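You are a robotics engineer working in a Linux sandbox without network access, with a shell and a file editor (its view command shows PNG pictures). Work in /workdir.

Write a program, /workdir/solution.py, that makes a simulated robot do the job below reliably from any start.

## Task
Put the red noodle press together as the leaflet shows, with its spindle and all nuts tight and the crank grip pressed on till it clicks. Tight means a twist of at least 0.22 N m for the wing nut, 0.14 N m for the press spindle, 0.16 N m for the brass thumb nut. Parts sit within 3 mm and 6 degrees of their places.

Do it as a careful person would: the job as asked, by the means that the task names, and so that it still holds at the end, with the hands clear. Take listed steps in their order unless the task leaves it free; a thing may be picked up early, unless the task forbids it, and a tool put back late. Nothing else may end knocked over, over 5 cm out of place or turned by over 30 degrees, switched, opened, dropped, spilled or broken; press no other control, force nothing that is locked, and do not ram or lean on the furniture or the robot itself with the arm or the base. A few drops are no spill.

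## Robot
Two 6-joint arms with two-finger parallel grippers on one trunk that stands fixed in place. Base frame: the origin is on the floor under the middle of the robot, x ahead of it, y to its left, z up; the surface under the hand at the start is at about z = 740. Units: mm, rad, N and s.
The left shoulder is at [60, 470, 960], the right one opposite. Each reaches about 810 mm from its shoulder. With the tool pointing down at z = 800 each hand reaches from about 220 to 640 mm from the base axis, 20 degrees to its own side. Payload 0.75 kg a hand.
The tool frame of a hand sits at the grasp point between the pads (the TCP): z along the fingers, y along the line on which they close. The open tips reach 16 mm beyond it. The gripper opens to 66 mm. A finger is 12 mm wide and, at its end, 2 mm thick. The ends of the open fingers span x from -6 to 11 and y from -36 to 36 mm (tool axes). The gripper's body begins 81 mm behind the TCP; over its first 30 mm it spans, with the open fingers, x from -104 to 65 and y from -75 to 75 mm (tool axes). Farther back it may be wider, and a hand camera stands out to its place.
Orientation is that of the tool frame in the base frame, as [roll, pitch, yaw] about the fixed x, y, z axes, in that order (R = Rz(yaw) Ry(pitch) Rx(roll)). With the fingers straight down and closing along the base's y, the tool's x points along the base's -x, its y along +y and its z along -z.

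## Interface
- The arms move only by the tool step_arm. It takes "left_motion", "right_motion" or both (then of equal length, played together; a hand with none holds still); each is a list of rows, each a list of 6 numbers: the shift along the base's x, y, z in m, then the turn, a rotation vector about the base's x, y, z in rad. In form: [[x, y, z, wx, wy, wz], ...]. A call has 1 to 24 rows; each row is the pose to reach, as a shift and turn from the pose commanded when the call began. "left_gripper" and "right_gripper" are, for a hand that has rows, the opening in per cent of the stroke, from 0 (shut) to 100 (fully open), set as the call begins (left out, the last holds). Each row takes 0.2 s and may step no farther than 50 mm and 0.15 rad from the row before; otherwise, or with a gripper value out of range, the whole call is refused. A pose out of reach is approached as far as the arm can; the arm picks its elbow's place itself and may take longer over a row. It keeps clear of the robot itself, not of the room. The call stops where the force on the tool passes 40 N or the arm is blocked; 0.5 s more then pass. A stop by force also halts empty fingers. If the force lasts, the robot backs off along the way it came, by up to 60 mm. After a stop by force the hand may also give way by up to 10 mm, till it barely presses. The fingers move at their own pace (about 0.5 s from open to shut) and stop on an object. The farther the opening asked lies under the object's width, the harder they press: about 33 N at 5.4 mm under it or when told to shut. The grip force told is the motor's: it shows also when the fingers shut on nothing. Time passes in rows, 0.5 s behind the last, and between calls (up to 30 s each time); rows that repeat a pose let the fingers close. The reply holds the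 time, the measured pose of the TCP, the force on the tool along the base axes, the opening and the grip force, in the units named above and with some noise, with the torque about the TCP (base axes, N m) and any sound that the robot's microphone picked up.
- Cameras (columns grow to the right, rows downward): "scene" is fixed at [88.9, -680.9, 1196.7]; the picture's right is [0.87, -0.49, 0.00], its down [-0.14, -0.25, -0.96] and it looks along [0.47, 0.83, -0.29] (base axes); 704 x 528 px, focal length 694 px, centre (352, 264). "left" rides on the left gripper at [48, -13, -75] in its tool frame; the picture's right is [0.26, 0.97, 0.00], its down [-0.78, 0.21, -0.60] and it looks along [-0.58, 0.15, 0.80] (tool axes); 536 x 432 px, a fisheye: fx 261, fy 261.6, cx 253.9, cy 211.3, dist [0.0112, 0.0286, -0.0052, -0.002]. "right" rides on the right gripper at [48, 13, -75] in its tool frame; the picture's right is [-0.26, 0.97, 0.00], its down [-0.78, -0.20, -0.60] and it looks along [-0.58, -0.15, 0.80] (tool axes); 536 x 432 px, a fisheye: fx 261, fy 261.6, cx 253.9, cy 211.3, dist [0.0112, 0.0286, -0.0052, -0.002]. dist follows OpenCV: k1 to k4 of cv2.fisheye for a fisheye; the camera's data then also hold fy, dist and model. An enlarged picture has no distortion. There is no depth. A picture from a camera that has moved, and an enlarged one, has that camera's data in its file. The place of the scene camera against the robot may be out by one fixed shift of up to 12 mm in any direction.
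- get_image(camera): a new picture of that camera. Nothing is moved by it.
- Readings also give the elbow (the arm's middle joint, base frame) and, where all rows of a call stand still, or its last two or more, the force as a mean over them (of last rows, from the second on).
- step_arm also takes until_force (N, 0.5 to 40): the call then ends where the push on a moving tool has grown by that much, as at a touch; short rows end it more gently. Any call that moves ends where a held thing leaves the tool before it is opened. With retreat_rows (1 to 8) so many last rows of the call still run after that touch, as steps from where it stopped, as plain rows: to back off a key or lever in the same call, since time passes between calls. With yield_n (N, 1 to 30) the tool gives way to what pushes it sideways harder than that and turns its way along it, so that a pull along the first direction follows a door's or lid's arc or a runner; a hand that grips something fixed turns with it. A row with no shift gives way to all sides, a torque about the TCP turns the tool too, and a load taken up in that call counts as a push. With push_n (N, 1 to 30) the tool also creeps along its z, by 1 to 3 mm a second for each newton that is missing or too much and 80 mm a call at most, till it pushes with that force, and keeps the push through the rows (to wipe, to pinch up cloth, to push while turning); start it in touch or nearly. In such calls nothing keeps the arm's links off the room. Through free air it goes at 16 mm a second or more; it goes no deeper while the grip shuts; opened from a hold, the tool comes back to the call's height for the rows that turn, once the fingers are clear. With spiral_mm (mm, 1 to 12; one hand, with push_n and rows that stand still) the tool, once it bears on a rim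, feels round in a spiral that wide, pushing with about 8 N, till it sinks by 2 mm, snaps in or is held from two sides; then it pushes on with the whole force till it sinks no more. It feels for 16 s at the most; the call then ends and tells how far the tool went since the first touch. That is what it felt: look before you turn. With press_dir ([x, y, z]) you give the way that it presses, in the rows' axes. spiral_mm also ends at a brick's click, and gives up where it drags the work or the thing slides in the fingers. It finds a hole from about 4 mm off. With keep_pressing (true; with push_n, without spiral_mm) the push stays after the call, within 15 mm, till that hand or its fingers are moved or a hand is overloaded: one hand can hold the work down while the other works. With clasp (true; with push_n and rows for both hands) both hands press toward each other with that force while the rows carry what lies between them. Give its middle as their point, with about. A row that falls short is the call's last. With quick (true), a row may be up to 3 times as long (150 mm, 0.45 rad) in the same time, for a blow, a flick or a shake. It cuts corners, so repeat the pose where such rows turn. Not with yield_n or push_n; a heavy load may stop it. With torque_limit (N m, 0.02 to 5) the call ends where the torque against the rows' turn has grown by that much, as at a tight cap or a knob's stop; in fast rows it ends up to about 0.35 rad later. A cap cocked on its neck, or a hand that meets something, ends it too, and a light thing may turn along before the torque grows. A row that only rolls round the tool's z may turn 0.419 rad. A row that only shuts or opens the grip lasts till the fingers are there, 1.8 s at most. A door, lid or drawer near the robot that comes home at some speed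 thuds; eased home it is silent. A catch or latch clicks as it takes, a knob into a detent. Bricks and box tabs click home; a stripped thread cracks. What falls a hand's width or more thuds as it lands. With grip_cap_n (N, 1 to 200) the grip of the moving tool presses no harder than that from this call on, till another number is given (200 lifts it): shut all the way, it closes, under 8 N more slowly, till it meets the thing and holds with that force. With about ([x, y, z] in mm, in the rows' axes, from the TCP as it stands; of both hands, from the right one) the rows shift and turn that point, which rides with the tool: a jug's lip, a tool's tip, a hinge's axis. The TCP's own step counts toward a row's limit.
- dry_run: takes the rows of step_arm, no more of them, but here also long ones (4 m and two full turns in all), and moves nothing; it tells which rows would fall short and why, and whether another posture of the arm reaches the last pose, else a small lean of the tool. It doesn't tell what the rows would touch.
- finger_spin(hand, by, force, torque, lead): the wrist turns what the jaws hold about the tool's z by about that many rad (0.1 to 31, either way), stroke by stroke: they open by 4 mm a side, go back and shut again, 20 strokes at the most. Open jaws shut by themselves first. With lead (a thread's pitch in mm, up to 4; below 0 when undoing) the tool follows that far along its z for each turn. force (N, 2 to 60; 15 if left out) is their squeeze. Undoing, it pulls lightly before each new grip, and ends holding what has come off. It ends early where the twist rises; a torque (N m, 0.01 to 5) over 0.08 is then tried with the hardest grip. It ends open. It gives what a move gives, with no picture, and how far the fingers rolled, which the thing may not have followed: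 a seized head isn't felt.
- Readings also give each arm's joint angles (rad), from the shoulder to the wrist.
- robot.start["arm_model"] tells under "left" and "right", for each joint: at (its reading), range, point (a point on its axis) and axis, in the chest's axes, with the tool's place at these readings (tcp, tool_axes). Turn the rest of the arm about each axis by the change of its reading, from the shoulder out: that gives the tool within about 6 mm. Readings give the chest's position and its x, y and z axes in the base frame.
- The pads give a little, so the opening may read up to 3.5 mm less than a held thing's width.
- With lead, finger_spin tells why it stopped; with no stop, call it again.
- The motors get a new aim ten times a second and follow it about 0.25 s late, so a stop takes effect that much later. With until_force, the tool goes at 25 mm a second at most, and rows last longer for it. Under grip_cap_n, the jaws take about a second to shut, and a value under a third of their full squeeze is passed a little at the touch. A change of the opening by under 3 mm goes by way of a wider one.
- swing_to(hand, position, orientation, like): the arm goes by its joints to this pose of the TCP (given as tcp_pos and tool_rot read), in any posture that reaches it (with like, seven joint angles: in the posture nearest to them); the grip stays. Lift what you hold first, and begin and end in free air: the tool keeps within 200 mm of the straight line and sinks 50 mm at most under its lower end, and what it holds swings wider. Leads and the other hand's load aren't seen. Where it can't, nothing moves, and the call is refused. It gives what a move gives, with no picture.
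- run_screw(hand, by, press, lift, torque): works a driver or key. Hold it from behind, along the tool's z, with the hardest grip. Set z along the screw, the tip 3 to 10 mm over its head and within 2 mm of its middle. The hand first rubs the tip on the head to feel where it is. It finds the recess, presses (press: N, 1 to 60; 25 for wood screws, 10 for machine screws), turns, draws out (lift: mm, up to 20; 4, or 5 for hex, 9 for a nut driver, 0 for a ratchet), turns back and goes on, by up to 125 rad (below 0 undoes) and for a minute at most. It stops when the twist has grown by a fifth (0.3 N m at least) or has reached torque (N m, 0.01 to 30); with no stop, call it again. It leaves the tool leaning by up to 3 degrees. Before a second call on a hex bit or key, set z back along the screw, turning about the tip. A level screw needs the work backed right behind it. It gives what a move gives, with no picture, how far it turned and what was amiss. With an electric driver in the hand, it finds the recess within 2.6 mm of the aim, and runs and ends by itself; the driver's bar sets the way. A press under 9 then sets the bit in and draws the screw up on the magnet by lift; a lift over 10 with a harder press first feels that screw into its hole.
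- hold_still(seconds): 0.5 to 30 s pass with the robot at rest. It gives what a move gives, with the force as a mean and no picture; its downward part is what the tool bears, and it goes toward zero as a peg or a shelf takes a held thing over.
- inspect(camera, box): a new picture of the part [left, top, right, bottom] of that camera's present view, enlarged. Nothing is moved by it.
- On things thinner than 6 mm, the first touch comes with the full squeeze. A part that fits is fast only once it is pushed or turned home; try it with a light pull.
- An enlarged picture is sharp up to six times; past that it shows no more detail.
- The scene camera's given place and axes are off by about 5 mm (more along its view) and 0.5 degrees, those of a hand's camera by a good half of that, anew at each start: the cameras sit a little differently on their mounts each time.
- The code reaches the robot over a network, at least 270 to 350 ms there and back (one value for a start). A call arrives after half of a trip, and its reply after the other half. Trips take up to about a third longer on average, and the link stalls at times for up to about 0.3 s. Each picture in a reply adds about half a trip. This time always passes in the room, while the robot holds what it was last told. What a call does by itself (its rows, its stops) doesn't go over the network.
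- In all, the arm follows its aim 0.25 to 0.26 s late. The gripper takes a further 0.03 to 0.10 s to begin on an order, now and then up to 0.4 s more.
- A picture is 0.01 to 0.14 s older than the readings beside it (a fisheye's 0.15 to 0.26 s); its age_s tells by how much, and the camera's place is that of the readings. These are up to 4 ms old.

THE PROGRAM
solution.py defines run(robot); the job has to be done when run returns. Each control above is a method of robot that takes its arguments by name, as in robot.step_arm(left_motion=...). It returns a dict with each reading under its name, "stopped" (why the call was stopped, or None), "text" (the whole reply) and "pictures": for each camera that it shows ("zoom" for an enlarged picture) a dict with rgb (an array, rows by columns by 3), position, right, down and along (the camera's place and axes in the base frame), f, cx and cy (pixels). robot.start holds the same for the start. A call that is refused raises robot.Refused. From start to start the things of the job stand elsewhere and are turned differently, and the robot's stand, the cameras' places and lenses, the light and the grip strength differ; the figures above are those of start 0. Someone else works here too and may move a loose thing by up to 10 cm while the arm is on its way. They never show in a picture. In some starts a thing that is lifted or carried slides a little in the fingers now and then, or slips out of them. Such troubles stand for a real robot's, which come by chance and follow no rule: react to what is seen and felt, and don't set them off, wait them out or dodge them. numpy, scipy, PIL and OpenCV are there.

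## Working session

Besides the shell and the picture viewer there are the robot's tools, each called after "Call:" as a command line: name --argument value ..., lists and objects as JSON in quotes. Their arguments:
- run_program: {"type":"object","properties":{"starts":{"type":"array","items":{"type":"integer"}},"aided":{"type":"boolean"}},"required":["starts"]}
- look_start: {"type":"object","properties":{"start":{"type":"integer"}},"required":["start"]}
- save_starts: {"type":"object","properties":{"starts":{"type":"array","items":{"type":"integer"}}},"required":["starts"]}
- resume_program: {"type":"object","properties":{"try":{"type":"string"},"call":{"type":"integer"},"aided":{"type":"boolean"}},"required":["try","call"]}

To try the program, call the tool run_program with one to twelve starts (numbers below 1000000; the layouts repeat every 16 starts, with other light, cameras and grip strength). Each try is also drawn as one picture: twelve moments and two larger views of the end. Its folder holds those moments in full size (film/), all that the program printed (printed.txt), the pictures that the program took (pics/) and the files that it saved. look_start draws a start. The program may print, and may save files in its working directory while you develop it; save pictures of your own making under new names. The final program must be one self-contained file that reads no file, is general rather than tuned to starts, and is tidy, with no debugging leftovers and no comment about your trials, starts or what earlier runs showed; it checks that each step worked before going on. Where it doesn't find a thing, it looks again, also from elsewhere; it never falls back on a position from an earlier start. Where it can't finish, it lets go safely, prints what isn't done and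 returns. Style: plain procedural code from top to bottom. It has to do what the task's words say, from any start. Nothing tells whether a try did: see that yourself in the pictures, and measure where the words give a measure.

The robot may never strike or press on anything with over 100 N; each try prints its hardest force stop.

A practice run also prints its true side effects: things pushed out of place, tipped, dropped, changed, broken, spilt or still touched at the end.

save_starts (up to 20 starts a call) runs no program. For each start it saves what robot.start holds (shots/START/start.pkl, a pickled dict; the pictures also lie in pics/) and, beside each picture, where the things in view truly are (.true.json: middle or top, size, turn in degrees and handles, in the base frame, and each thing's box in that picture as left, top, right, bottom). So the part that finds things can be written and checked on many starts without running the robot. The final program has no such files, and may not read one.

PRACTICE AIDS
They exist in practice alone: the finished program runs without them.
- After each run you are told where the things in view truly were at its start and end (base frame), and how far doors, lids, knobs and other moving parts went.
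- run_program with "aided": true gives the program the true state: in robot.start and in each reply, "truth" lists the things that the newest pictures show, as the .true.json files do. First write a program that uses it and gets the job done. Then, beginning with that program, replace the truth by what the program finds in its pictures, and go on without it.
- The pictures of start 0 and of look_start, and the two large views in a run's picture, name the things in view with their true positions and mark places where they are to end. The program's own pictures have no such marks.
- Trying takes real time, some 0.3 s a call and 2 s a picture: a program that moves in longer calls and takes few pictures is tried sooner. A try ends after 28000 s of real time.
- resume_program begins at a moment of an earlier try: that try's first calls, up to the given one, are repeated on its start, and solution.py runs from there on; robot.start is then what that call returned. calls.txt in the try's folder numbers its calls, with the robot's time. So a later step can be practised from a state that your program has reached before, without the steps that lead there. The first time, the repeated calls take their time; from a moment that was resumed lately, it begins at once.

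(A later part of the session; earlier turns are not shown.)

```bash
cd /workdir; cat src/a_base.py src/b_shapes.py
```

```text
"""Assemble the noodle press with two soft arms, guided by their hand cameras.

Lengths are in mm, angles in rad, poses are 4 x 4 matrices.
"""
import cv2
import numpy as np
from scipy.optimize import least_squares
from scipy.sparse.csgraph import dijkstra
from scipy.spatial import ConvexHull
from scipy.spatial.transform import Rotation

TABLE = 740.0
HANDS = ("left", "right")
UP = np.array([0.0, 0.0, 1.0])
DEG = np.pi / 180


# ---------------------------------------------------------------- poses

def frame(position=(0, 0, 0), turn=(0, 0, 0)):
    """The pose with this position and rotation vector."""
    pose = np.eye(4)
    pose[:3, :3] = cv2.Rodrigues(np.array(turn, float))[0]
    pose[:3, 3] = position
    return pose


def upright(x, y, z, yaw=0.0):
    return frame((x, y, z), (0, 0, yaw))


def inverse(pose):
    back = np.eye(4)
    back[:3, :3] = pose[:3, :3].T
    back[:3, 3] = -pose[:3, :3].T @ pose[:3, 3]
    return back


def carry(pose, points):
    return np.asarray(points, float) @ pose[:3, :3].T + pose[:3, 3]


def rotation_vector(pose):
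    return Rotation.from_matrix(pose[:3, :3]).as_rotvec()


def yaw_of(pose):
    return np.arctan2(pose[1, 0] - pose[0, 1], pose[0, 0] + pose[1, 1])


def lean_of(pose):
    return np.arccos(np.clip(pose[2, 2], -1, 1))


def wrap(angle, period=2 * np.pi):
    return (angle + period / 2) % period - period / 2


def about(pivot, shift=(0, 0, 0), turn=(0, 0, 0)):
    """The motion that turns about the pivot and then shifts."""
    motion = frame(turn=turn)
    motion[:3, 3] = np.asarray(pivot) + shift - motion[:3, :3] @ pivot
    return motion


def length(vector):
    return np.linalg.norm(vector, axis=-1)


# ---------------------------------------------------------------- shapes
# A shape holds its edges (points and tangents), its round flanks, whose outline depends
# on the view, convex solids that hide what lies behind them, and blocks to keep clear of
# (middle, half sizes and the radius by which they are widened sideways).

def shape(*pieces):
    body = {key: [item for piece in pieces for item in piece.get(key, [])]
            for key in ("edges", "flanks", "solids", "blocks")}
    if body["blocks"]:
        blocks = np.array(body["blocks"])
        halves = blocks[:, 3:6] + blocks[:, 6:] * (1, 1, 0)
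        body["bounds"] = np.array([(blocks[:, :3] - halves).min(0), (blocks[:, :3] + halves).max(0)])
    return body


def solid(corners):
    planes = ConvexHull(corners).equations
    return planes[np.unique(planes.round(4), axis=0, return_index=True)[1]]


def circle(radius, z, x=0.0, y=0.0, lobes=0.0):
    """A level circle; with lobes its radius swells by that share eight times round."""
    angle = np.linspace(0, 2 * np.pi, int(8 * radius) + 8, endpoint=False)
    ring = radius * (1 + lobes * np.cos(8 * angle)) * np.exp(1j * angle)
    step = (np.roll(ring, -1) - np.roll(ring, 1)) / 2
    return {"edges": [np.c_[x + ring.real, y + ring.imag, z + 0 * angle, step.real, step.imag, 0 * angle]]}


def line(start, end):
    start, end = np.array(start, float), np.array(end, float)
    count = int(length(end - start) + 0.37) + 1
    share = (np.arange(count)[:, None] + 0.5) / count
    return {"edges": [np.c_[start + share * (end - start), np.tile((end - start) / count, (count, 1))]]}


def lathe(profile, x=0.0, y=0.0, rims=None):
    """A turned body from (radius, z) pairs; rims lists the pairs that show as edges."""
    pieces = [circle(*profile[i], x, y) for i in (range(len(profile)) if rims is None else rims)]
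    ring = np.exp(2j * np.pi * np.arange(16) / 16)
    for (r0, z0), (r1, z1) in zip(profile, profile[1:]):
        if z1 > z0:
            corners = [(x + r * c.real, y + r * c.imag, z) for r, z in ((r0, z0), (r1, z1)) for c in ring]
            pieces.append({"flanks": [(x, y, r0, z0, r1, z1)], "solids": [solid(corners)],
                           "blocks": [(x, y, (z0 + z1) / 2, 0, 0, (z1 - z0) / 2, max(r0, r1))]})
    return shape(*pieces)


def prism(outline, z0, z1, pose=np.eye(4)):
    low, high = (carry(pose, [(x, y, z) for x, y in outline]) for z in (z0, z1))
    lines = [line(a, b) for ring in (low, high) for a, b in zip(ring, np.roll(ring, 1, 0))]
    lines += [line(a, b) for a, b in zip(low, high)]
    corners = np.r_[low, high]
    block = np.r_[(corners.max(0) + corners.min(0)) / 2, np.ptp(corners, axis=0) / 2, 0]
    return shape({"solids": [solid(corners)], "blocks": [block]}, *lines)


def hoop(inner, outer, z0, z1):
    """A flat ring, open in the middle."""
    turns = np.exp(2j * np.pi * np.arange(17) / 16)
    sectors = [solid([(r * c.real, r * c.imag, z) for r in (inner + 0.6, outer) for c in pair for z in (z0, z1)])
               for pair in zip(turns, turns[1:])]
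    return shape({**lathe([(outer, z0), (outer, z1)]), "solids": sectors}, circle(inner, z0), circle(inner, z1))


def box(x0, x1, y0, y1, z0, z1):
    return prism([(x0, y0), (x1, y0), (x1, y1), (x0, y1)], z0, z1)
```

```bash
cd /workdir; cat src/c_fit.py src/d_parts.py src/e_arm.py
```

```text
# ---------------------------------------------------------------- fitting shapes to pictures

def prepare(picture):
    """Add the camera's pose and the colour gradients to a picture."""
    view = dict(picture)
    view["pose"] = np.eye(4)
    view["pose"][:3, :3] = Rotation.from_matrix(np.c_[view["right"], view["down"], view["along"]]).as_matrix()
    view["pose"][:3, 3] = view["position"]
    view["tone"] = cv2.GaussianBlur(view["rgb"].astype(np.float32) + 25, (0, 0), 0.9)
    return view


def project(view, points):
    x, y, z = np.moveaxis(carry(inverse(view["pose"]), points), -1, 0)
    if view.get("model") == "fisheye":
        radius = np.hypot(x, y) + 1e-9
        angle = np.arctan2(radius, z)
        scale = angle * np.polyval(np.r_[view["dist"][::-1], 1], np.minimum(angle, 1.5) ** 2) / radius
    else:
        scale = 1 / np.maximum(z, 1e-3)
    return np.stack([view["cx"] - 0.5 + view["f"] * x * scale,
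                     view["cy"] - 0.5 + view.get("fy", view["f"]) * y * scale], -1)


def hidden(eye, points, bodies):
    """Which points lie behind any of the bodies (shape, pose), seen from the eye."""
    result = np.zeros(len(points), bool)
    for body, pose in bodies:
        local, source = carry(inverse(pose), points), carry(inverse(pose), eye)
        for planes in body["solids"]:
            near = local @ planes[:, :3].T + planes[:, 3] + 0.15
            far = source @ planes[:, :3].T + planes[:, 3] + 0.15
            crossing = near / np.where(near == far, 1e-9, near - far)
            enter = np.where(near > 0, np.where(far < 0, crossing, 2), 0).max(1)
            leave = np.where((near <= 0) & (far > 0), crossing, 1).min(1)
            result |= enter < leave
    return result


def outline(body, eye):
    """Edge points and tangents of a shape for an eye given in its own frame."""
    edges = list(body["edges"])
    for x, y, r0, z0, r1, z1 in body["flanks"]:
        towards = complex(eye[0] - x, eye[1] - y)
        cos = (r0 + (r1 - r0) / (z1 - z0) * (eye[2] - z0)) / (abs(towards) + 1e-9)
        if abs(cos) < 1:
            for side in (1, -1):
                out = np.exp(1j * (np.angle(towards) + side * np.arccos(cos)))
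                edges += line((x + r0 * out.real, y + r0 * out.imag, z0),
                              (x + r1 * out.real, y + r1 * out.imag, z1))["edges"]
    edges = np.concatenate(edges)
    return edges[:, :3], edges[:, 3:]


def visible_edges(view, bodies, others=(), count=500):
    """About count evenly spread points on the visible edges of the bodies, with their tangents."""
    eye = view["pose"][:3, 3]
    found = []
    for body, pose in bodies:
        points, tangents = outline(body, carry(inverse(pose), eye))
        found.append(np.c_[carry(pose, points), tangents @ pose[:3, :3].T])
    points, tangents = np.hsplit(np.concatenate(found), 2)
    pixels = project(view, points)
    inside = np.all((pixels > 4) & (pixels < np.array(view["tone"].shape[1::-1]) - 5), axis=1)
    travel = np.cumsum(length(project(view, points + tangents) - pixels) * inside)
    spacing = max(travel[-1] / (2 * count), 2.0)
    chosen = np.flatnonzero(np.diff(travel // spacing, prepend=0) > 0)
    chosen = chosen[~hidden(eye, points[chosen], list(bodies) + list(others))]
    return points[chosen], tangents[chosen]


def image_normals(view, points, tangents):
    pixels = project(view, points)
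    along = project(view, points + 0.1 * tangents) - pixels
    along /= length(along)[:, None] + 1e-12
    return pixels, along[:, ::-1] * (1, -1)


def edge_peaks(view, pixels, normals, reach):
    """Offsets and strengths of the colour steps along each normal."""
    steps = np.arange(-reach - 2, reach + 3)
    profile = 0
    for aside in (-2, 0, 2):
        spots = pixels[:, None] + steps[:, None] * normals[:, None] + aside * (normals[:, None, ::-1] * (1, -1))
        profile = profile + cv2.remap(view["tone"], spots.astype(np.float32), None, cv2.INTER_LINEAR,
                                      borderMode=cv2.BORDER_REPLICATE)
    change = (profile[:, 2:] - profile[:, :-2]) / 2
    slope = length(change)
    before, here, after = slope[:, :-2], slope[:, 1:-1], slope[:, 2:]
    contrast = length(change[:, 1:-1] / profile[:, 2:-2])
    peak = (here >= before) & (here > after) & (contrast > 0.012)
    offsets = steps[2:-2] + 0.5 * (before - after) / np.where(peak, before - 2 * here + after, 1)
    return offsets, peak * contrast / (contrast + 0.04)


def fit(view, bodies, pivot, freedom, others=(), reaches=(10, 5, 3), start=None):
    """Move the bodies together till their edges lie on those of the picture.

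    Each row of freedom is one standard deviation of a possible (shift, turn) about the pivot.
    Returns the motion, the share of edge points that found an edge, and the covariance of
    the shift and turn.
    """
    amounts = np.zeros(len(freedom)) if start is None else np.array(start, float)
    share, information = 0.0, np.eye(len(freedom))

    def motion_of(values):
        return about(pivot, *np.split(values @ freedom, 2))

    for reach in reaches:
        motion = motion_of(amounts)
        points, tangents = visible_edges(view, [(body, motion @ pose) for body, pose in bodies], others)
        if len(points) < 12:
            return motion, 0.0, freedom.T @ freedom
        pixels, normals = image_normals(view, points, tangents)
        offsets, strength = edge_peaks(view, pixels, normals, reach)
        points = carry(inverse(motion), points)
        slopes = np.stack([((project(view, carry(motion_of(amounts + 1e-3 * unit), points)) - pixels) * normals).sum(1)
                           for unit in np.eye(len(freedom))], 1) * 1e3
        rows, change = np.arange(len(points)), np.zeros(len(freedom))
        for width in np.geomspace(0.6 * reach, max(0.25 * reach, 0.9), 6):
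            gaps = offsets - (slopes @ change)[:, None]
            liking = strength * np.exp(-0.5 * (gaps / width) ** 2)
            best = liking.argmax(1)
            weights = liking[rows, best] / (3 * width) ** 2
            information = slopes.T @ (slopes * weights[:, None]) + np.eye(len(freedom))
            change = np.linalg.solve(information, slopes.T @ (weights * offsets[rows, best]) - amounts)
        amounts += change
        share = (strength * np.exp(-0.5 * ((offsets - (slopes @ change)[:, None]) / 1.2) ** 2)).max(1).mean()
    return motion_of(amounts), share, freedom.T @ np.linalg.inv(information) @ freedom


def edge_field(view, shrink):
    """How strongly each pixel of the shrunk picture is an edge, for 12 directions of the normal."""
    key = ("field", shrink)
    if key not in view:
        tone = cv2.resize(np.log(view["tone"]), None, fx=1 / shrink, fy=1 / shrink, interpolation=cv2.INTER_AREA)
        gx, gy = (cv2.Sobel(tone, cv2.CV_32F, *order, scale=1 / 8) for order in ((1, 0), (0, 1)))
        xx, yy, xy = (gx * gx).sum(2), (gy * gy).sum(2), (gx * gy).sum(2)
        power = np.sqrt(xx + yy)
        power = power / (power + 0.04) / (xx + yy + 1e-9)
        angles = np.arange(12, dtype=np.float32) * np.float32(np.pi / 6)
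        view[key] = np.stack([power * ((xx - yy) * np.cos(a) + 2 * xy * np.sin(a)) for a in angles])
    return view[key]


def edge_scores(view, pixels, normals, shrink):
    """Mean agreement of the picture's edges with sets of pixels (..., point, 2) and their normals."""
    field = edge_field(view, shrink)
    bins = np.rint(np.arctan2(normals[..., 1], normals[..., 0]) * 12 / np.pi).astype(int) % 12
    column, row = np.moveaxis(((pixels + 0.5) / shrink).astype(int), -1, 0)
    inside = (column >= 0) & (column < field.shape[2]) & (row >= 0) & (row < field.shape[1])
    return (field[bins, row * inside, column * inside] * inside).mean(-1)


def locate(view, bodies, pivot, freedom, others=(), tries=3):
    """Like fit, but first searches the whole range that the freedom allows."""
    points, tangents = visible_edges(view, bodies, others, count=160)
    if len(points) < 12:
        return np.eye(4), 0.0, freedom.T @ freedom
    pixels, normals = image_normals(view, points, tangents)
    flow = np.stack([project(view, carry(about(pivot, *np.split(1e-3 * row, 2)), points)) - pixels
                     for row in freedom]) * 1e3
    modes, spread, _ = np.linalg.svd((flow * normals).sum(2) / np.sqrt(len(points)), full_matrices=False)
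    for shrink in (2, 3, 4, 6, 8, 12):
        halves = np.floor(2.5 * spread / (0.8 * shrink)).astype(int)
        if np.prod(2 * halves + 1.0) < 25000:
            break
    grid = np.stack(np.meshgrid(*[np.arange(-n, n + 1) * 0.8 * shrink / (s + 1e-9)
                                  for n, s in zip(halves, spread)]), -1).reshape(-1, len(spread))
    grid = grid[length(grid) < 3.2]
    moved = pixels + np.tensordot(grid @ modes.T, flow, 1)
    scores = edge_scores(view, moved, normals, shrink) - 0.004 * length(grid) ** 2
    results = []
    for _ in range(tries):
        best = scores.argmax()
        if np.isinf(scores[best]):
            break
        results.append(fit(view, bodies, pivot, freedom, others, (2 * shrink + 2, shrink + 2, 3), modes @ grid[best]))
        scores[length((grid - grid[best]) * spread) < 2 * shrink] = -np.inf
    return max(results, key=lambda result: result[1])


# ---------------------------------------------------------------- the things of the job
# Each stands upright on z = 0 of its own frame. The stand's x points away from the robot.

POST_Y = 58.0
SQUARE = [(1, 1), (1, -1), (-1, -1), (-1, 1)]
ON_EDGE = frame(turn=(np.pi / 2, 0, 0))
WING = [(7, 2.1), (18.6, 8.3), (19.8, 18.5), (16.5, 21.6), (6.6, 12)]

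CORES = {
    "sieve": shape(lathe([(35, 0), (35, 14)]), circle(31.5, 14)),
    "die": lathe([(20.3, 0), (20.3, 6), (27, 6), (27, 16), (20.8, 16), (20.8, 25.5), (18.8, 28)], rims=[0, 2, 3, 5, 6]),
    "ring": hoop(21.3, 27, 0, 6.8),
    "barrel": shape(lathe([(26, 0), (26, 75)]), circle(22.7, 75)),
    "piston": lathe([(19.5, 0), (21, 1.8), (21, 33.1), (20.3, 34)], rims=[1, 2]),
    "cross head": shape(lathe([(12, 16), (12, 20)]), circle(7.3, 20)),
    "wing nut": shape(lathe([(8, 0), (8, 12)]), circle(4.7, 12)),
    "spindle": shape(lathe([(5.8, 0), (5.8, 86), (14, 86), (14, 102)], rims=[0, 2, 3]),
                     lathe([(3.8, 120), (3.8, 133), (3, 134)], rims=[2])),
    "wheel": shape(hoop(38, 45, 0, 10), lathe([(13, 0), (13, 22)], rims=[1])),
    "thumb nut": shape(lathe([(9, 0), (9, 7), (13.4, 7), (13.4, 18), (11.7, 20)], rims=[0, 2, 4]), circle(4.1, 20)),
    "crank grip": lathe([(8, 0), (8, 22), (9, 29.7), (6, 36)], rims=[0, 3]),
    "tub": lathe([(26, 0), (26, 56), (28, 56), (28, 68)], rims=[0, 2, 3]),
    "block": shape(box(-30, 30, -30, 30, 0, 49), circle(7.3, 49)),
}
PIN = lathe([(3.2, 10), (3.2, 30)], 40.5, 0)
SHAPES = {
    **CORES,
    "sieve": shape(CORES["sieve"], box(-88, -33, -6.8, 6.8, 0, 16.6)),
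    "cross head": shape(CORES["cross head"], box(-15, 15, -73, 73, 0, 16),
                        circle(4.8, 16, 0, POST_Y), circle(4.8, 16, 0, -POST_Y)),
    "wing nut": shape(CORES["wing nut"],
                      *[prism([(side * x, z) for x, z in WING], -1.7, 1.7, ON_EDGE) for side in (1, -1)]),
    "spindle": shape(CORES["spindle"], box(-4.9, 4.9, -4.9, 4.9, 102, 120)),
    "wheel": shape(CORES["wheel"], PIN,
                   *[line((5.4 * a, 5.4 * b, 22), (5.4 * b, -5.4 * a, 22)) for a, b in SQUARE],
                   *[prism([(12, -3.7), (38.5, -3.7), (38.5, 3.7), (12, 3.7)], 1, 7.6, upright(0, 0, 0, k * np.pi / 2))
                     for k in range(4)]),
    "thumb nut": shape(lathe([(9, 0), (9, 7), (13.4, 7), (13.4, 18), (11.5, 20)], rims=[0]),
                       *[circle(r, z, lobes=-0.03) for r, z in ((13.6, 7), (13.6, 18), (11.7, 20), (4.1, 20))]),
    "stand": shape(box(-54.7, 54.7, -89.5, 89.5, 0, 8), box(-36, 36, -72, 72, 62.3, 72), circle(21, 72),
                   *[lathe([(4.3, 8), (4.3, 10.4)], 43 * a, 78 * b, [1]) for a, b in SQUARE],
                   *[piece for side in (1, -1) for piece in (
                       box(-29.6, 29.6, side * 50.3, side * 65.3, 8, 62.3),
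                       box(-39.8, 35.5, side * 36.5, side * 40.2, 8, 14.8),
                       lathe([(6.3, 72), (6.3, 200.2), (3.7, 200.2), (3.7, 229), (2.9, 230)],
                             0, side * POST_Y, [0, 1, 4]))]),
}
# The turn after which a thing looks the same again; round things aren't listed.
PERIODS = {"sieve": 2 * np.pi, "cross head": np.pi, "wing nut": np.pi, "spindle": np.pi / 2,
           "wheel": 2 * np.pi, "thumb nut": np.pi / 4, "block": np.pi / 2, "stand": np.pi}
# Brightness, redness and blueness against the table, the plainest things first.
TINTS = {"sieve": (-0.38, -0.4, 0.51), "wheel": (-0.8, -0.06, 0.15), "cross head": (-0.54, 0.47, 0.11),
         "ring": (-0.25, 0.4, -0.36), "die": (0.11, 0.06, -0.36), "piston": (0.32, -0.09, 0.12),
         "barrel": (-0.13, -0.04, 0.07), "thumb nut": (-0.19, 0.1, -0.41), "block": (-0.16, 0.08, -0.11),
         "crank grip": (-0.27, 0.07, -0.13), "wing nut": (-0.19, -0.05, 0.1)}
SEARCH_ORDER = tuple(TINTS)
# The leaflet's order. Each part has its mate, its seat in the mate's frame, and how far it goes in.
SEATS = {
    "sieve": ("stand", (0, 0, 8), 0),
    "die": ("stand", (0, 0, 66), 6),
    "ring": ("die", (0, 0, 16), 12),
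    "barrel": ("die", (0, 0, 22.8), 5.2),
    "piston": ("barrel", (0, 0, 55), 20),
    "cross head": ("stand", (0, 0, 200.2), 30),
    "wing nut 1": ("stand", (0, POST_Y, 216.2), 14),
    "wing nut 2": ("stand", (0, -POST_Y, 216.2), 14),
    "spindle": ("cross head", (0, 0, -22), 42),
    "wheel": ("spindle", (0, 0, 102), 32),
    "thumb nut": ("spindle", (0, 0, 124), 10),
    "crank grip": ("wheel", (40.5, 0, 10), 20),
}
PARTS = tuple(SEATS)


def kind_of(name):
    return name.rstrip(" 0123456789")


def bodies_of(job, without=()):
    """(shape, pose) of all things that stand on the table or sit on the press."""
    return [(SHAPES[kind_of(name)], pose) for name, pose in job["things"].items() if name not in without]


# ---------------------------------------------------------------- the arm and the room it needs
# Joints: waist, shoulder, elbow, forearm roll, wrist pitch, wrist roll.

UPPER_ARM, FOREARM, HAND = np.array([59.55, 0, 300]), 300.0, 199.74
JOINT_AXES = (2, 1, 1, 2, 1, 2)
JOINT_LOW = np.array([-2.6, -1.6, 0.5, -2.85, 0.25, -2.85])
JOINT_HIGH = np.array([2.6, 1.16, 2.9, 2.85, 2.05, 2.85])
STROKE = 66.0
DECK = (181.0, 837.0)  # front and top of the plate that the arms stand on
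TIP = np.array([2.6, 0.0, 16.0])


def turning(axis, angles):
    """Poses turned by the angles about one of the coordinate axes."""
    poses = np.tile(np.eye(4), np.shape(angles) + (1, 1))
    a, b = (axis + 1) % 3, (axis + 2) % 3
    poses[..., a, a] = poses[..., b, b] = np.cos(angles)
    poses[..., b, a] = np.sin(angles)
    poses[..., a, b] = -poses[..., b, a]
    return poses


def links(arm, joints):
    """The frame behind each joint, and last that of the tool."""
    frames, pose = [], frame(arm["shoulder"])
    for index, reach in enumerate((0 * UP, UPPER_ARM, FOREARM * UP, 0 * UP, 0 * UP, HAND * UP)):
        frames.append(pose @ turning(JOINT_AXES[index], joints[..., index]))
        pose = frames[-1] @ frame(reach)
    return frames + [pose]


def tool_at(arm, joints):
    return links(arm, joints)[-1]


def joints_for(arm, poses):
    """The joints that give the tool these poses, with the elbow up and the wrist bent forward."""
    wrist = poses[..., :3, 3] - HAND * poses[..., :3, 2] - arm["shoulder"]
    upper, kink = length(UPPER_ARM), np.arctan2(UPPER_ARM[0], UPPER_ARM[2])
    waist = np.arctan2(wrist[..., 1], wrist[..., 0])
    bend = np.arccos(np.clip((length(wrist) ** 2 - upper ** 2 - FOREARM ** 2) / (2 * upper * FOREARM), -1, 1))
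    rise = (np.arctan2(length(wrist[..., :2]), wrist[..., 2])
            - np.arctan2(FOREARM * np.sin(bend), upper + FOREARM * np.cos(bend)))
    rest = turning(1, -rise - bend) @ turning(2, -waist) @ poses
    return np.stack([waist, rise - kink, bend + kink, np.arctan2(rest[..., 1, 2], rest[..., 0, 2]),
                     np.arccos(np.clip(rest[..., 2, 2], -1, 1)), np.arctan2(rest[..., 2, 1], -rest[..., 2, 0])], -1)


def in_range(joints):
    return np.all((joints > JOINT_LOW) & (joints < JOINT_HIGH), axis=-1)


def strain(joints):
    """A cost for postures in which the arm is nearly stretched or the wrist nearly straight."""
    return (3 * np.maximum(1.15 - joints[..., 2], 0) ** 2 + 3 * np.maximum(0.7 - joints[..., 4], 0) ** 2
            + 0.05 * joints[..., 3] ** 2 + 0.02 * joints[..., 5] ** 2)


def heading(azimuth, tilt):
    """The tool's turn with its fingers tilted from straight down toward the azimuth, camera below."""
    return turning(2, azimuth) @ turning(1, np.pi - np.asarray(tilt))


def shifted(poses, shift):
    poses = np.array(poses) + np.zeros(np.shape(shift)[:-1] + (4, 4))
    poses[..., :3, 3] += shift
    return poses


def rest_pose(arm):
    return shifted(heading(0, 0.3), arm["shoulder"] + (220, 0, 130))


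def other_arm(job, arm):
    return job["arms"][HANDS[1 - HANDS.index(arm["hand"])]]


def finger_corners(opening, z):
    """The corners of both fingers' sections at the given z of the tool."""
    wide = np.interp(z, (-81, -60, -52, 16), (22, 26, 27, 5.6))
    inner, outer = np.interp(z, (-81, 16), (7, 0)), np.interp(z, (-81, -48, 16), (26, 26, 2))
    return np.array([[(TIP[0] + x * wide, side * (opening / 2 + y), z) for x in (-1, 1) for y in (inner, outer)]
                     for side in (1, -1)])


def fingertips(opening):
    """The three edges of each fingertip that the hand's camera sees against the room."""
    edges = (((7.0, 0, 16.4), (-1.6, 0, 16.4)), ((-2.6, 0.1, 15.4), (-10.4, 2.2, -9.6)), ((8.0, 2, 15.4), (13.5, 12, -9.6)))
    return shape(*[line(*[(x, side * (opening / 2 + y), z) for x, y, z in edge]) for edge in edges for side in (1, -1)])


def fingers(opening):
    """The fingers as a shape that hides things, drawn a little thicker than they are."""
    corners = np.concatenate([finger_corners(opening, z) for z in (-81, -52, 16)], 1)
    swell = 1.2 * np.array([(a, b, c) for a, b in SQUARE for c in (1, -1)])
    return shape({"solids": [solid((finger[:, None] + swell).reshape(-1, 3)) for finger in corners]})


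def hand_balls(arm, opening):
    """Balls (x, y, z, radius) in the tool frame that cover the hand."""
    corners = np.stack([finger_corners(opening, z) for z in (16, 9, 2, -6, -14, -23, -32, -41, -50, -60, -70)])
    points = np.concatenate([corners.reshape(-1, 3), corners[:, :, 1::2].mean(2).reshape(-1, 3)])
    rail = [(x, y, -93, 13) for x in (-8, 13) for y in np.linspace(-66, 66, 9)]
    wrist = [(-8, 0, -120, 25), (8, 0, -120, 25), (0, 0, -145, 32), (0, 0, -172, 33), (0, 0, -200, 38), (-48, 0, -127, 20)]
    housing = [(x, y, z, 17) for x, z in ((-72, -130), (-90, -115), (-92, -128)) for y in (-10, 10)]
    camera = [(55, arm["lens"][1, 3], -80, 12), (38, arm["lens"][1, 3], -80, 7)]
    return np.r_[np.c_[points, np.zeros(len(points))], rail, wrist, housing, camera]


def distance_to(bodies, points, reach=90.0):
    """Signed distance of the points from the nearest of the bodies, or the reach where none lies within it."""
    reach = reach + np.zeros(points.shape[:-1])
    nearest = reach.copy()
    for body, pose in bodies:
        middle, half = body["bounds"].mean(0), np.ptp(body["bounds"], axis=0) / 2
        beyond = abs(points - carry(pose, middle)) - abs(pose[:3, :3]) @ half
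        near = np.maximum(np.maximum(beyond[..., 0], beyond[..., 1]), beyond[..., 2]) < reach
        if near.any():
            x, y, z, dx, dy, dz, radius = np.array(body["blocks"], np.float32).T[:, :, None]
            local = carry(inverse(pose), points[near]).astype(np.float32).T
            x, y, z = abs(local[0] - x) - dx, abs(local[1] - y) - dy, abs(local[2] - z) - dz
            aside = np.hypot(np.maximum(x, 0), np.maximum(y, 0)) + np.minimum(np.maximum(x, y), 0) - radius
            gaps = np.hypot(np.maximum(aside, 0), np.maximum(z, 0)) + np.minimum(np.maximum(aside, z), 0)
            nearest[near] = np.minimum(nearest[near], gaps.min(0))
    return nearest


def rim_of(kind, pose):
    return carry(pose, np.concatenate(SHAPES[kind]["edges"])[::7, :3])


def clearance(job, arm, joints, opening, bodies, load=None, enough=24.0):
    """For each posture, the least room between the arm, with its load (name, pose in the tool), and all else."""
    frames = links(arm, joints)
    balls = hand_balls(arm, opening)
    if load:
        points = rim_of(kind_of(load[0]), load[1])
        balls = np.r_[balls, np.c_[points, np.zeros(len(points))]]
    centres = balls[:, :3] @ np.swapaxes(frames[-1][..., :3, :3], -1, -2) + frames[-1][..., None, :3, 3]
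    share = np.array([[0.4], [0.55], [0.7], [0.85]])
    forearm = frames[2][..., None, :3, 3] * (1 - share) + frames[3][..., None, :3, 3] * share
    centres = np.concatenate([centres, forearm], -2)
    radii, tips = np.r_[balls[:, 3], [40] * 4], np.r_[balls[:, 2] > 0, [False] * 4]
    x, y, z = np.moveaxis(carry(inverse(job["things"]["stand"]), centres), -1, 0)
    table, leaflet, cupboard = z + 5.5 * tips, 175 + 0.45 * z - x, np.maximum.reduce([370 - y, z - 260, -60 - x])
    misread = np.minimum(tool_at(arm, joints - arm["offsets"]) - frames[-1], 0)[..., None, :3, 3]
    deck = ((centres + misread)[..., ::2] - DECK).max(-1)
    parked = length(centres - carry(rest_pose(other_arm(job, arm)), (-20, 0, -90))) - 125
    gaps = np.minimum.reduce([distance_to(bodies, centres, radii + enough), table, leaflet, cupboard, deck, parked])
    return (gaps + 2.5 * tips - radii).min(-1)
```

```bash
cd /workdir; cat src/f_move.py src/g_look.py
```

```text
# ---------------------------------------------------------------- moving
# An arm's true joints are its readings plus fixed offsets, which are found from pictures.
# Its soft motors are aimed past the goal by their sag and, in the way they turn, their friction.

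FRICTION = np.array([0.0053, 0.011, 0.009, 0.0025, 0.003, 0.004])
SOFTNESS = np.array([0, 0.033, 0.035, 0.12, 0.07, 0.27]) / 1000


class Setback(Exception):
    """A step didn't work out; the text tells what was seen or felt."""


def sag(arm, joints):
    frames = links(arm, joints)
    weight = frames[-1][..., :3, :] @ (-12, 0, -125, 1)
    return SOFTNESS * np.stack([(np.cross(weight - pose[..., :3, 3], -UP) * pose[..., :3, axis]).sum(-1)
                                for pose, axis in zip(frames, JOINT_AXES)], -1)


def take_readings(job, reply):
    for hand, arm in job["arms"].items():
        read = np.array(reply[hand + "_joint angles"])[[0, 1, 3, 4, 5, 6]] * arm["signs"]
        pose = frame(reply[hand + "_tcp_pos"], Rotation.from_euler("xyz", reply[hand + "_tool_rot"]).as_rotvec())
        finer = joints_for(arm, pose)
        arm["read"] = finer if abs(finer - read).max() < 0.02 else read
        arm["opening"] = reply[hand + "_gripper_width"]
        arm["force"], arm["moment"] = np.array(reply[hand + "_force"]), np.array(reply[hand + "_moment"])
    return reply


def joints_now(arm):
    return arm["read"] + arm["offsets"]


def tool_now(arm):
    return tool_at(arm, joints_now(arm))


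def forget_aim(arm, at_reading=False):
    """After a stop the motors' aim is only roughly known; the next free move tells it better."""
    arm["aim"] = arm["read"] - sag(arm, arm["read"]) * (not at_reading)
    arm["drag"], arm["drift"], arm["trust"] = np.zeros(6), np.zeros(6), 0.15


def drive(job, arm, path, opening=None, wait=0, since=None, **options):
    """Run through the true joints of the path, a row each, after wait rows for the fingers to move.

    In touch with something the arm lags behind, so since gives the goal of the move before.
    """
    path = np.reshape(path, (-1, 6))
    aims, before = [arm["aim"]] * wait, joints_now(arm) if since is None else since
    for joints in path:
        arm["drag"] = np.clip(arm["drag"] + (joints - before) / 0.0016, -1, 1)
        aims.append(joints - arm["offsets"] - sag(arm, joints) + FRICTION * arm["drag"] - arm["drift"])
        before = joints
    if opening is not None:
        options[arm["hand"] + "_gripper"] = float(np.clip(100 * opening / STROKE, 0, 100))
    rows, most = [], 2.9 if options.get("quick") else 0.97
    for start, end in zip([arm["aim"]] + aims, aims):
        a, b = tool_at(arm, start), tool_at(arm, end)
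        count = int(max(length((b - a)[:3, 3]) / 48, length(rotation_vector(b @ inverse(a))) / 0.147) / most) + 1
        rows += [start + (end - start) * (k + 1) / count for k in range(count)]
    while rows:
        origin, batch, rows = tool_at(arm, arm["aim"]), rows[:24], rows[24:]
        motion = [np.r_[(pose - origin)[:3, 3] / 1000, rotation_vector(pose @ inverse(origin))].tolist()
                  for pose in tool_at(arm, np.array(batch))]
        reply = take_readings(job, job["robot"].step_arm(**{arm["hand"] + "_motion": motion}, **options))
        arm["aim"] = batch[-1]
        if "as far as the arm can" in reply["text"]:
            reply["stopped"] = reply["stopped"] or "out of reach"
        if reply["stopped"]:
            forget_aim(arm, "now the measured one" in reply["stopped"])
            return reply
    if since is None and len(path):
        surprise = arm["read"] - sag(arm, arm["read"]) - arm["aim"] + FRICTION * arm["drag"] - arm["drift"]
        arm["drift"] += surprise - arm["trust"] * np.clip(surprise, -0.01, 0.01)
        arm["trust"] = min(arm["trust"] + 0.25, 0.65)
    return reply


def go(job, arm, path, opening=None, **options):
    """Drive a path on which nothing should stop the hand."""
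    reply = drive(job, arm, path, opening, **options)
    if reply["stopped"]:
        raise Setback("the %s hand was stopped: %s" % (arm["hand"], reply["stopped"]))


def straight(arm, start, end, step=12.0):
    """The joints along the straight way between two poses of the tool, the start left out."""
    shift, turn = (end - start)[:3, 3], rotation_vector(end @ inverse(start))
    count = int(max(length(shift), 250 * length(turn)) / step) + 1
    return joints_for(arm, np.array([about(start[:3, 3], shift * k / count, turn * k / count) @ start
                                     for k in range(1, count + 1)]))


def sweep(arm, start, end, step):
    """Evenly spaced joints from start to end, so that the tool goes about step mm between them."""
    poses = tool_at(arm, np.linspace(start, end, 9))
    travel = max(max(length((b - a)[:3, 3]), 310 * length(rotation_vector(b @ inverse(a))))
                 for a, b in zip(poses, poses[1:]))
    count = int(max(8 * travel, 150 * abs(end - start).max()) / step) + 1
    return np.linspace(start, end, count + 1)[1:]


def glide(job, arm, pose, step=12.0, **options):
    go(job, arm, straight(arm, tool_now(arm), pose, step), **options)


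def settle(job, arm, pose, within, point=(0, 0, 8), tries=6):
    """Go to the pose in free air and nudge till the given point of the tool is that near; returns its miss."""
    for attempt in range(tries):
        glide(job, arm, pose, 8.0)
        miss = length((carry(tool_now(arm), point) - carry(pose, point)) * (1, 1, 0.6))
        if miss < within + 0.1 * attempt:
            break
    return miss


def clear_chain(job, arm, stops, opening, verdicts):
    """The shortest chain of clear legs from the first of the stops to the second, or None."""
    bodies = bodies_of(job)
    room = clearance(job, arm, stops, opening, bodies, arm["load"])
    costs = length((stops[:, None] - stops) * (500, 450, 350, 120, 200, 100)) + 60
    costs[2:][room[2:] < 7] = 0
    for leg, clear in verdicts.items():
        costs[leg] *= clear
    for _ in range(150):
        way, previous = dijkstra(costs, indices=0, return_predecessors=True)
        if np.isinf(way[1]):
            break
        chain = [1]
        while chain[0]:
            chain.insert(0, previous[chain[0]])
        legs = [leg for leg in zip(chain, chain[1:]) if leg not in verdicts]
        if not legs:
            return stops[chain]
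        for a, b in legs:
            path = sweep(arm, stops[a], stops[b], 10)
            gone = 10 * np.arange(1, len(path) + 1)
            wanted = np.minimum(np.minimum(room[a] + 0.1 * gone, room[b] + 0.1 * (gone[-1] - gone)) - 2.5, 18)
            verdicts[a, b] = np.all(clearance(job, arm, path, opening, bodies, arm["load"]) > wanted)
            costs[a, b] *= verdicts[a, b]
    return None


def route(job, arm, goal, opening):
    """Waypoints in joints from here to the goal that keep clear of everything known."""
    stops = [joints_now(arm), goal]
    ends, poses = tool_at(arm, np.array(stops)), []
    for pose in ends:
        inward, back = (arm["shoulder"] - pose[:3, 3]) * (1, 1, 0), -pose[:3, 2] * (1, 1, 0)
        poses += [shifted(pose, shift) for shift in (
            40 * UP, 100 * UP - 30 * pose[:3, 2], 30 * UP - 90 * pose[:3, 2], 120 * back, (-70, 0, 0), (-120, 0, 30),
            (-170, 0, 90), 160 * UP + 0.1 * inward, 280 * UP + 0.25 * inward, 60 * UP + 0.25 * inward)]
    poses += [shifted(heading(0, 0.3), (x, y * arm["shoulder"][1], 1080)) for x in (220, 330) for y in (0.2, 0.7)]
    chance, verdicts = np.random.default_rng(0), {}
    for spread in (30, 50, 80, 120, 0):
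        stops += [joints for joints in joints_for(arm, np.array(poses)) if in_range(joints)]
        chain = clear_chain(job, arm, np.array(stops), opening, verdicts)
        if chain is not None:
            return chain
        poses = [about(pose[:3, 3], spread * chance.normal((-0.5, 0, 0.7), 0.8), spread * chance.normal(0, 0.003, 3)) @ pose
                 for pose in ends for _ in range(25)]
    raise Setback("there is no clear way for the hand")


def travel(job, arm, pose, opening=None):
    """Take the tool to the pose by a clear way, with the other arm out of it."""
    if length((pose - rest_pose(arm))[:3, 3]) > 1:
        park(job, other_arm(job, arm))
    stops = route(job, arm, joints_for(arm, pose), max(arm["opening"], opening or 0))
    path = np.concatenate([stops[:1]] + [sweep(arm, a, b, 24 if arm["load"] else 36) for a, b in zip(stops, stops[1:])])
    ending = path[-2] + np.array([[0.7], [0.95], [1]]) * (path[-1] - path[-2])
    go(job, arm, np.r_[path[1:-1], ending], opening)


def park(job, arm):
    if length((tool_now(arm) - rest_pose(arm))[:3, 3]) > 40:
        travel(job, arm, rest_pose(arm))


def start_job(robot):
    job = {"robot": robot, "arms": {}, "things": {}, "sightings": [], "fitted": [], "headroom": 180}
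    for hand in HANDS:
        job["arms"][hand] = {
            "hand": hand, "signs": np.array([-1, 1, 1, -1, 1, -1]) if hand == "left" else np.ones(6),
            "shoulder": np.add(robot.start["arm_model"][hand]["point"][1], robot.start["chest position"]).round(),
            "offsets": np.zeros(6), "mount": np.eye(4), "finger sightings": [], "load": None}
    take_readings(job, robot.start)
    for hand, arm in job["arms"].items():
        arm["lens"] = inverse(tool_at(arm, arm["read"])) @ prepare(robot.start["pictures"][hand])["pose"]
        arm["optics"] = {key: value for key, value in robot.start["pictures"][hand].items() if key != "rgb"}
        forget_aim(arm)
        arm["trust"] = 0.65
    return job


# ---------------------------------------------------------------- looking

def camera_now(arm):
    return {**arm["optics"], "pose": tool_now(arm) @ arm["mount"] @ arm["lens"]}


def place_view(arm, view):
    """Give a hand camera's view its true pose, as far as the arm is calibrated by now."""
    tool = tool_at(arm, view["read"] + arm["offsets"]) @ arm["mount"]
    view["pose"] = tool @ inverse(tool_at(arm, view["read"])) @ view["told"]
    view["fingers"] = [(fingers(view["opening"]), tool_at(arm, view["read"] + arm["offsets"]))]
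    return view


def photograph(job, arm, points=None, border=12):
    """A view from the hand's camera, enlarged to the given points if these lie close enough together."""
    if points is not None:
        pixels = np.clip(project(camera_now(arm), points), 0, (536, 432))
        middle, half = (pixels.max(0) + pixels.min(0)) / 2, np.maximum(np.ptp(pixels, axis=0) / 2 + border, 40)
    if points is None or half.max() > 175:
        picture = job["robot"].get_image(camera=arm["hand"])["pictures"][arm["hand"]]
    else:
        window = np.clip(np.r_[middle - half, middle + half], 0, (536, 432, 536, 432))
        picture = job["robot"].inspect(camera=arm["hand"], box=[int(v) for v in window])["pictures"]["zoom"]
    view = prepare(picture)
    view.update(hand=arm["hand"], read=arm["read"], opening=arm["opening"], told=view["pose"])
    return place_view(arm, view)


def ball_points(middle, radius):
    return middle + radius * np.r_[np.eye(3), -np.eye(3)]


def viewpoint(job, arm, target, distance, elevation, swing=0.0, roll=0.0):
    """The pose of the tool that comes nearest to seeing the target from the wished side, above the fingertips."""
    radial = np.arctan2(*(target - arm["shoulder"])[1::-1])
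    changes = np.stack(np.meshgrid(np.arange(-4, 5) * 0.15, np.arange(-4, 4) * 0.1, np.arange(4) * 0.15), -1).reshape(-1, 3)
    turns = heading(radial + swing + changes[:, 0], np.pi / 2 - elevation - changes[:, 1] - 0.3) @ turning(2, roll)
    sight = turns[:, :3, :3] @ (-np.sin(0.3), 0, np.cos(0.3))
    poses = shifted(turns, target - sight * distance * (1 + changes[:, 2:]) - turns[:, :3, :3] @ arm["lens"][:3, 3])
    joints = joints_for(arm, poses)
    costs = np.where(in_range(joints), (changes ** 2) @ (1, 2, 2) + 0.3 * strain(joints), np.inf)
    for index in np.argsort(costs)[:80]:
        if (np.isfinite(costs[index]) and poses[index, 2, 3] > TABLE + job["headroom"]
                and clearance(job, arm, joints[index], STROKE, bodies_of(job), arm["load"], 32) > 30):
            return poses[index]
    return None


def view_from(job, arm, target, distance, elevation, swing=0.0, roll=0.0, spread=0.5):
    """Go to such a viewpoint and take in what lies within the spread (rad) of the target."""
    pose = viewpoint(job, arm, target, distance, elevation, swing, roll)
    if pose is None:
        return None
    travel(job, arm, pose, None if arm["load"] else STROKE)
    return photograph(job, arm, ball_points(target, spread * length(target - camera_now(arm)["pose"][:3, 3])), 0)


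def calibrate(job):
    """Find the stand's place, the joints' offsets and the cameras' seats that best explain all sightings."""
    stand = job["things"]["stand"]
    spreads = np.r_[15, 15, 0.1, np.tile([0.03] * 3 + [0.08] * 3 + [3] * 3 + [0.005] * 3, 2)]
    start = job.setdefault("calibration", np.zeros(27))
    guess = job.setdefault("stand guess", stand)

    def apply(values):
        values = values * spreads
        job["things"]["stand"] = upright(*(guess[:2, 3] + values[:2]), TABLE, yaw_of(guess) + values[2])
        for arm, own in zip(job["arms"].values(), values[3:].reshape(2, 12)):
            arm["offsets"], arm["mount"] = own[:6], about(arm["lens"][:3, 3], own[6:9], own[9:])

    def misfit(values):
        apply(values)
        gaps = [values]
        for arm in job["arms"].values():
            for seen, weights in arm["finger sightings"]:
                gap = arm["mount"] @ seen
                gaps.append(weights @ np.r_[carry(gap, TIP) - TIP, rotation_vector(gap)])
        for hand, read, seen, weights in job["sightings"]:
            arm = job["arms"][hand]
            gap = tool_at(arm, read + arm["offsets"]) @ arm["mount"] @ seen @ inverse(job["things"]["stand"])
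            pivot = tool_at(arm, read)[:3, 3]
            gaps.append(weights @ np.r_[carry(gap, pivot) - pivot, rotation_vector(gap)])
        return np.concatenate(gaps)

    job["calibration"] = least_squares(misfit, start, loss="soft_l1", f_scale=2, ftol=1e-4).x
    apply(job["calibration"])


def weights_for(covariance, slack):
    return np.linalg.inv(np.linalg.cholesky(covariance + np.diag(np.repeat(slack, 3)) ** 2))


def sight_fingers(job, arm):
    """Find the fingertips in the hand's own camera, which tells how that sits on the hand."""
    view = photograph(job, arm, carry(tool_now(arm), finger_corners(arm["opening"], 16).reshape(-1, 3)), 45)
    view["pose"] = inverse(tool_at(arm, view["read"])) @ view["told"]
    motion, share, spread = locate(view, [(fingertips(arm["opening"]), np.eye(4))], TIP, np.diag([3] * 3 + [0.005] * 3))
    if share > 0.65:
        arm["finger sightings"].append((motion, weights_for(spread, (0.3, 0.01))))
        calibrate(job)


def sight_stand(job, arm, view):
    """Find the stand in a hand camera's view and let that improve the calibration."""
    known = sum(sighting[0] == arm["hand"] for sighting in job["sightings"])
    doubt = (1.0, 0.4, 0.25)[min(known, 2)]
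    pivot, stand = tool_at(arm, view["read"])[:3, 3], job["things"]["stand"]
    for scale in (doubt, 1.3):
        motion, share, spread = locate(view, [(SHAPES["stand"], stand)], pivot,
                                       scale * np.diag([12, 12, 9, 0.06, 0.06, 0.06]), view["fingers"], 8)
        if share > 0.52:
            tool = tool_at(arm, view["read"] + arm["offsets"]) @ arm["mount"]
            job["sightings"].append((arm["hand"], view["read"], inverse(tool) @ motion @ stand,
                                     weights_for(spread, (0.4, 0.002))))
            calibrate(job)
            return True
    return False
```

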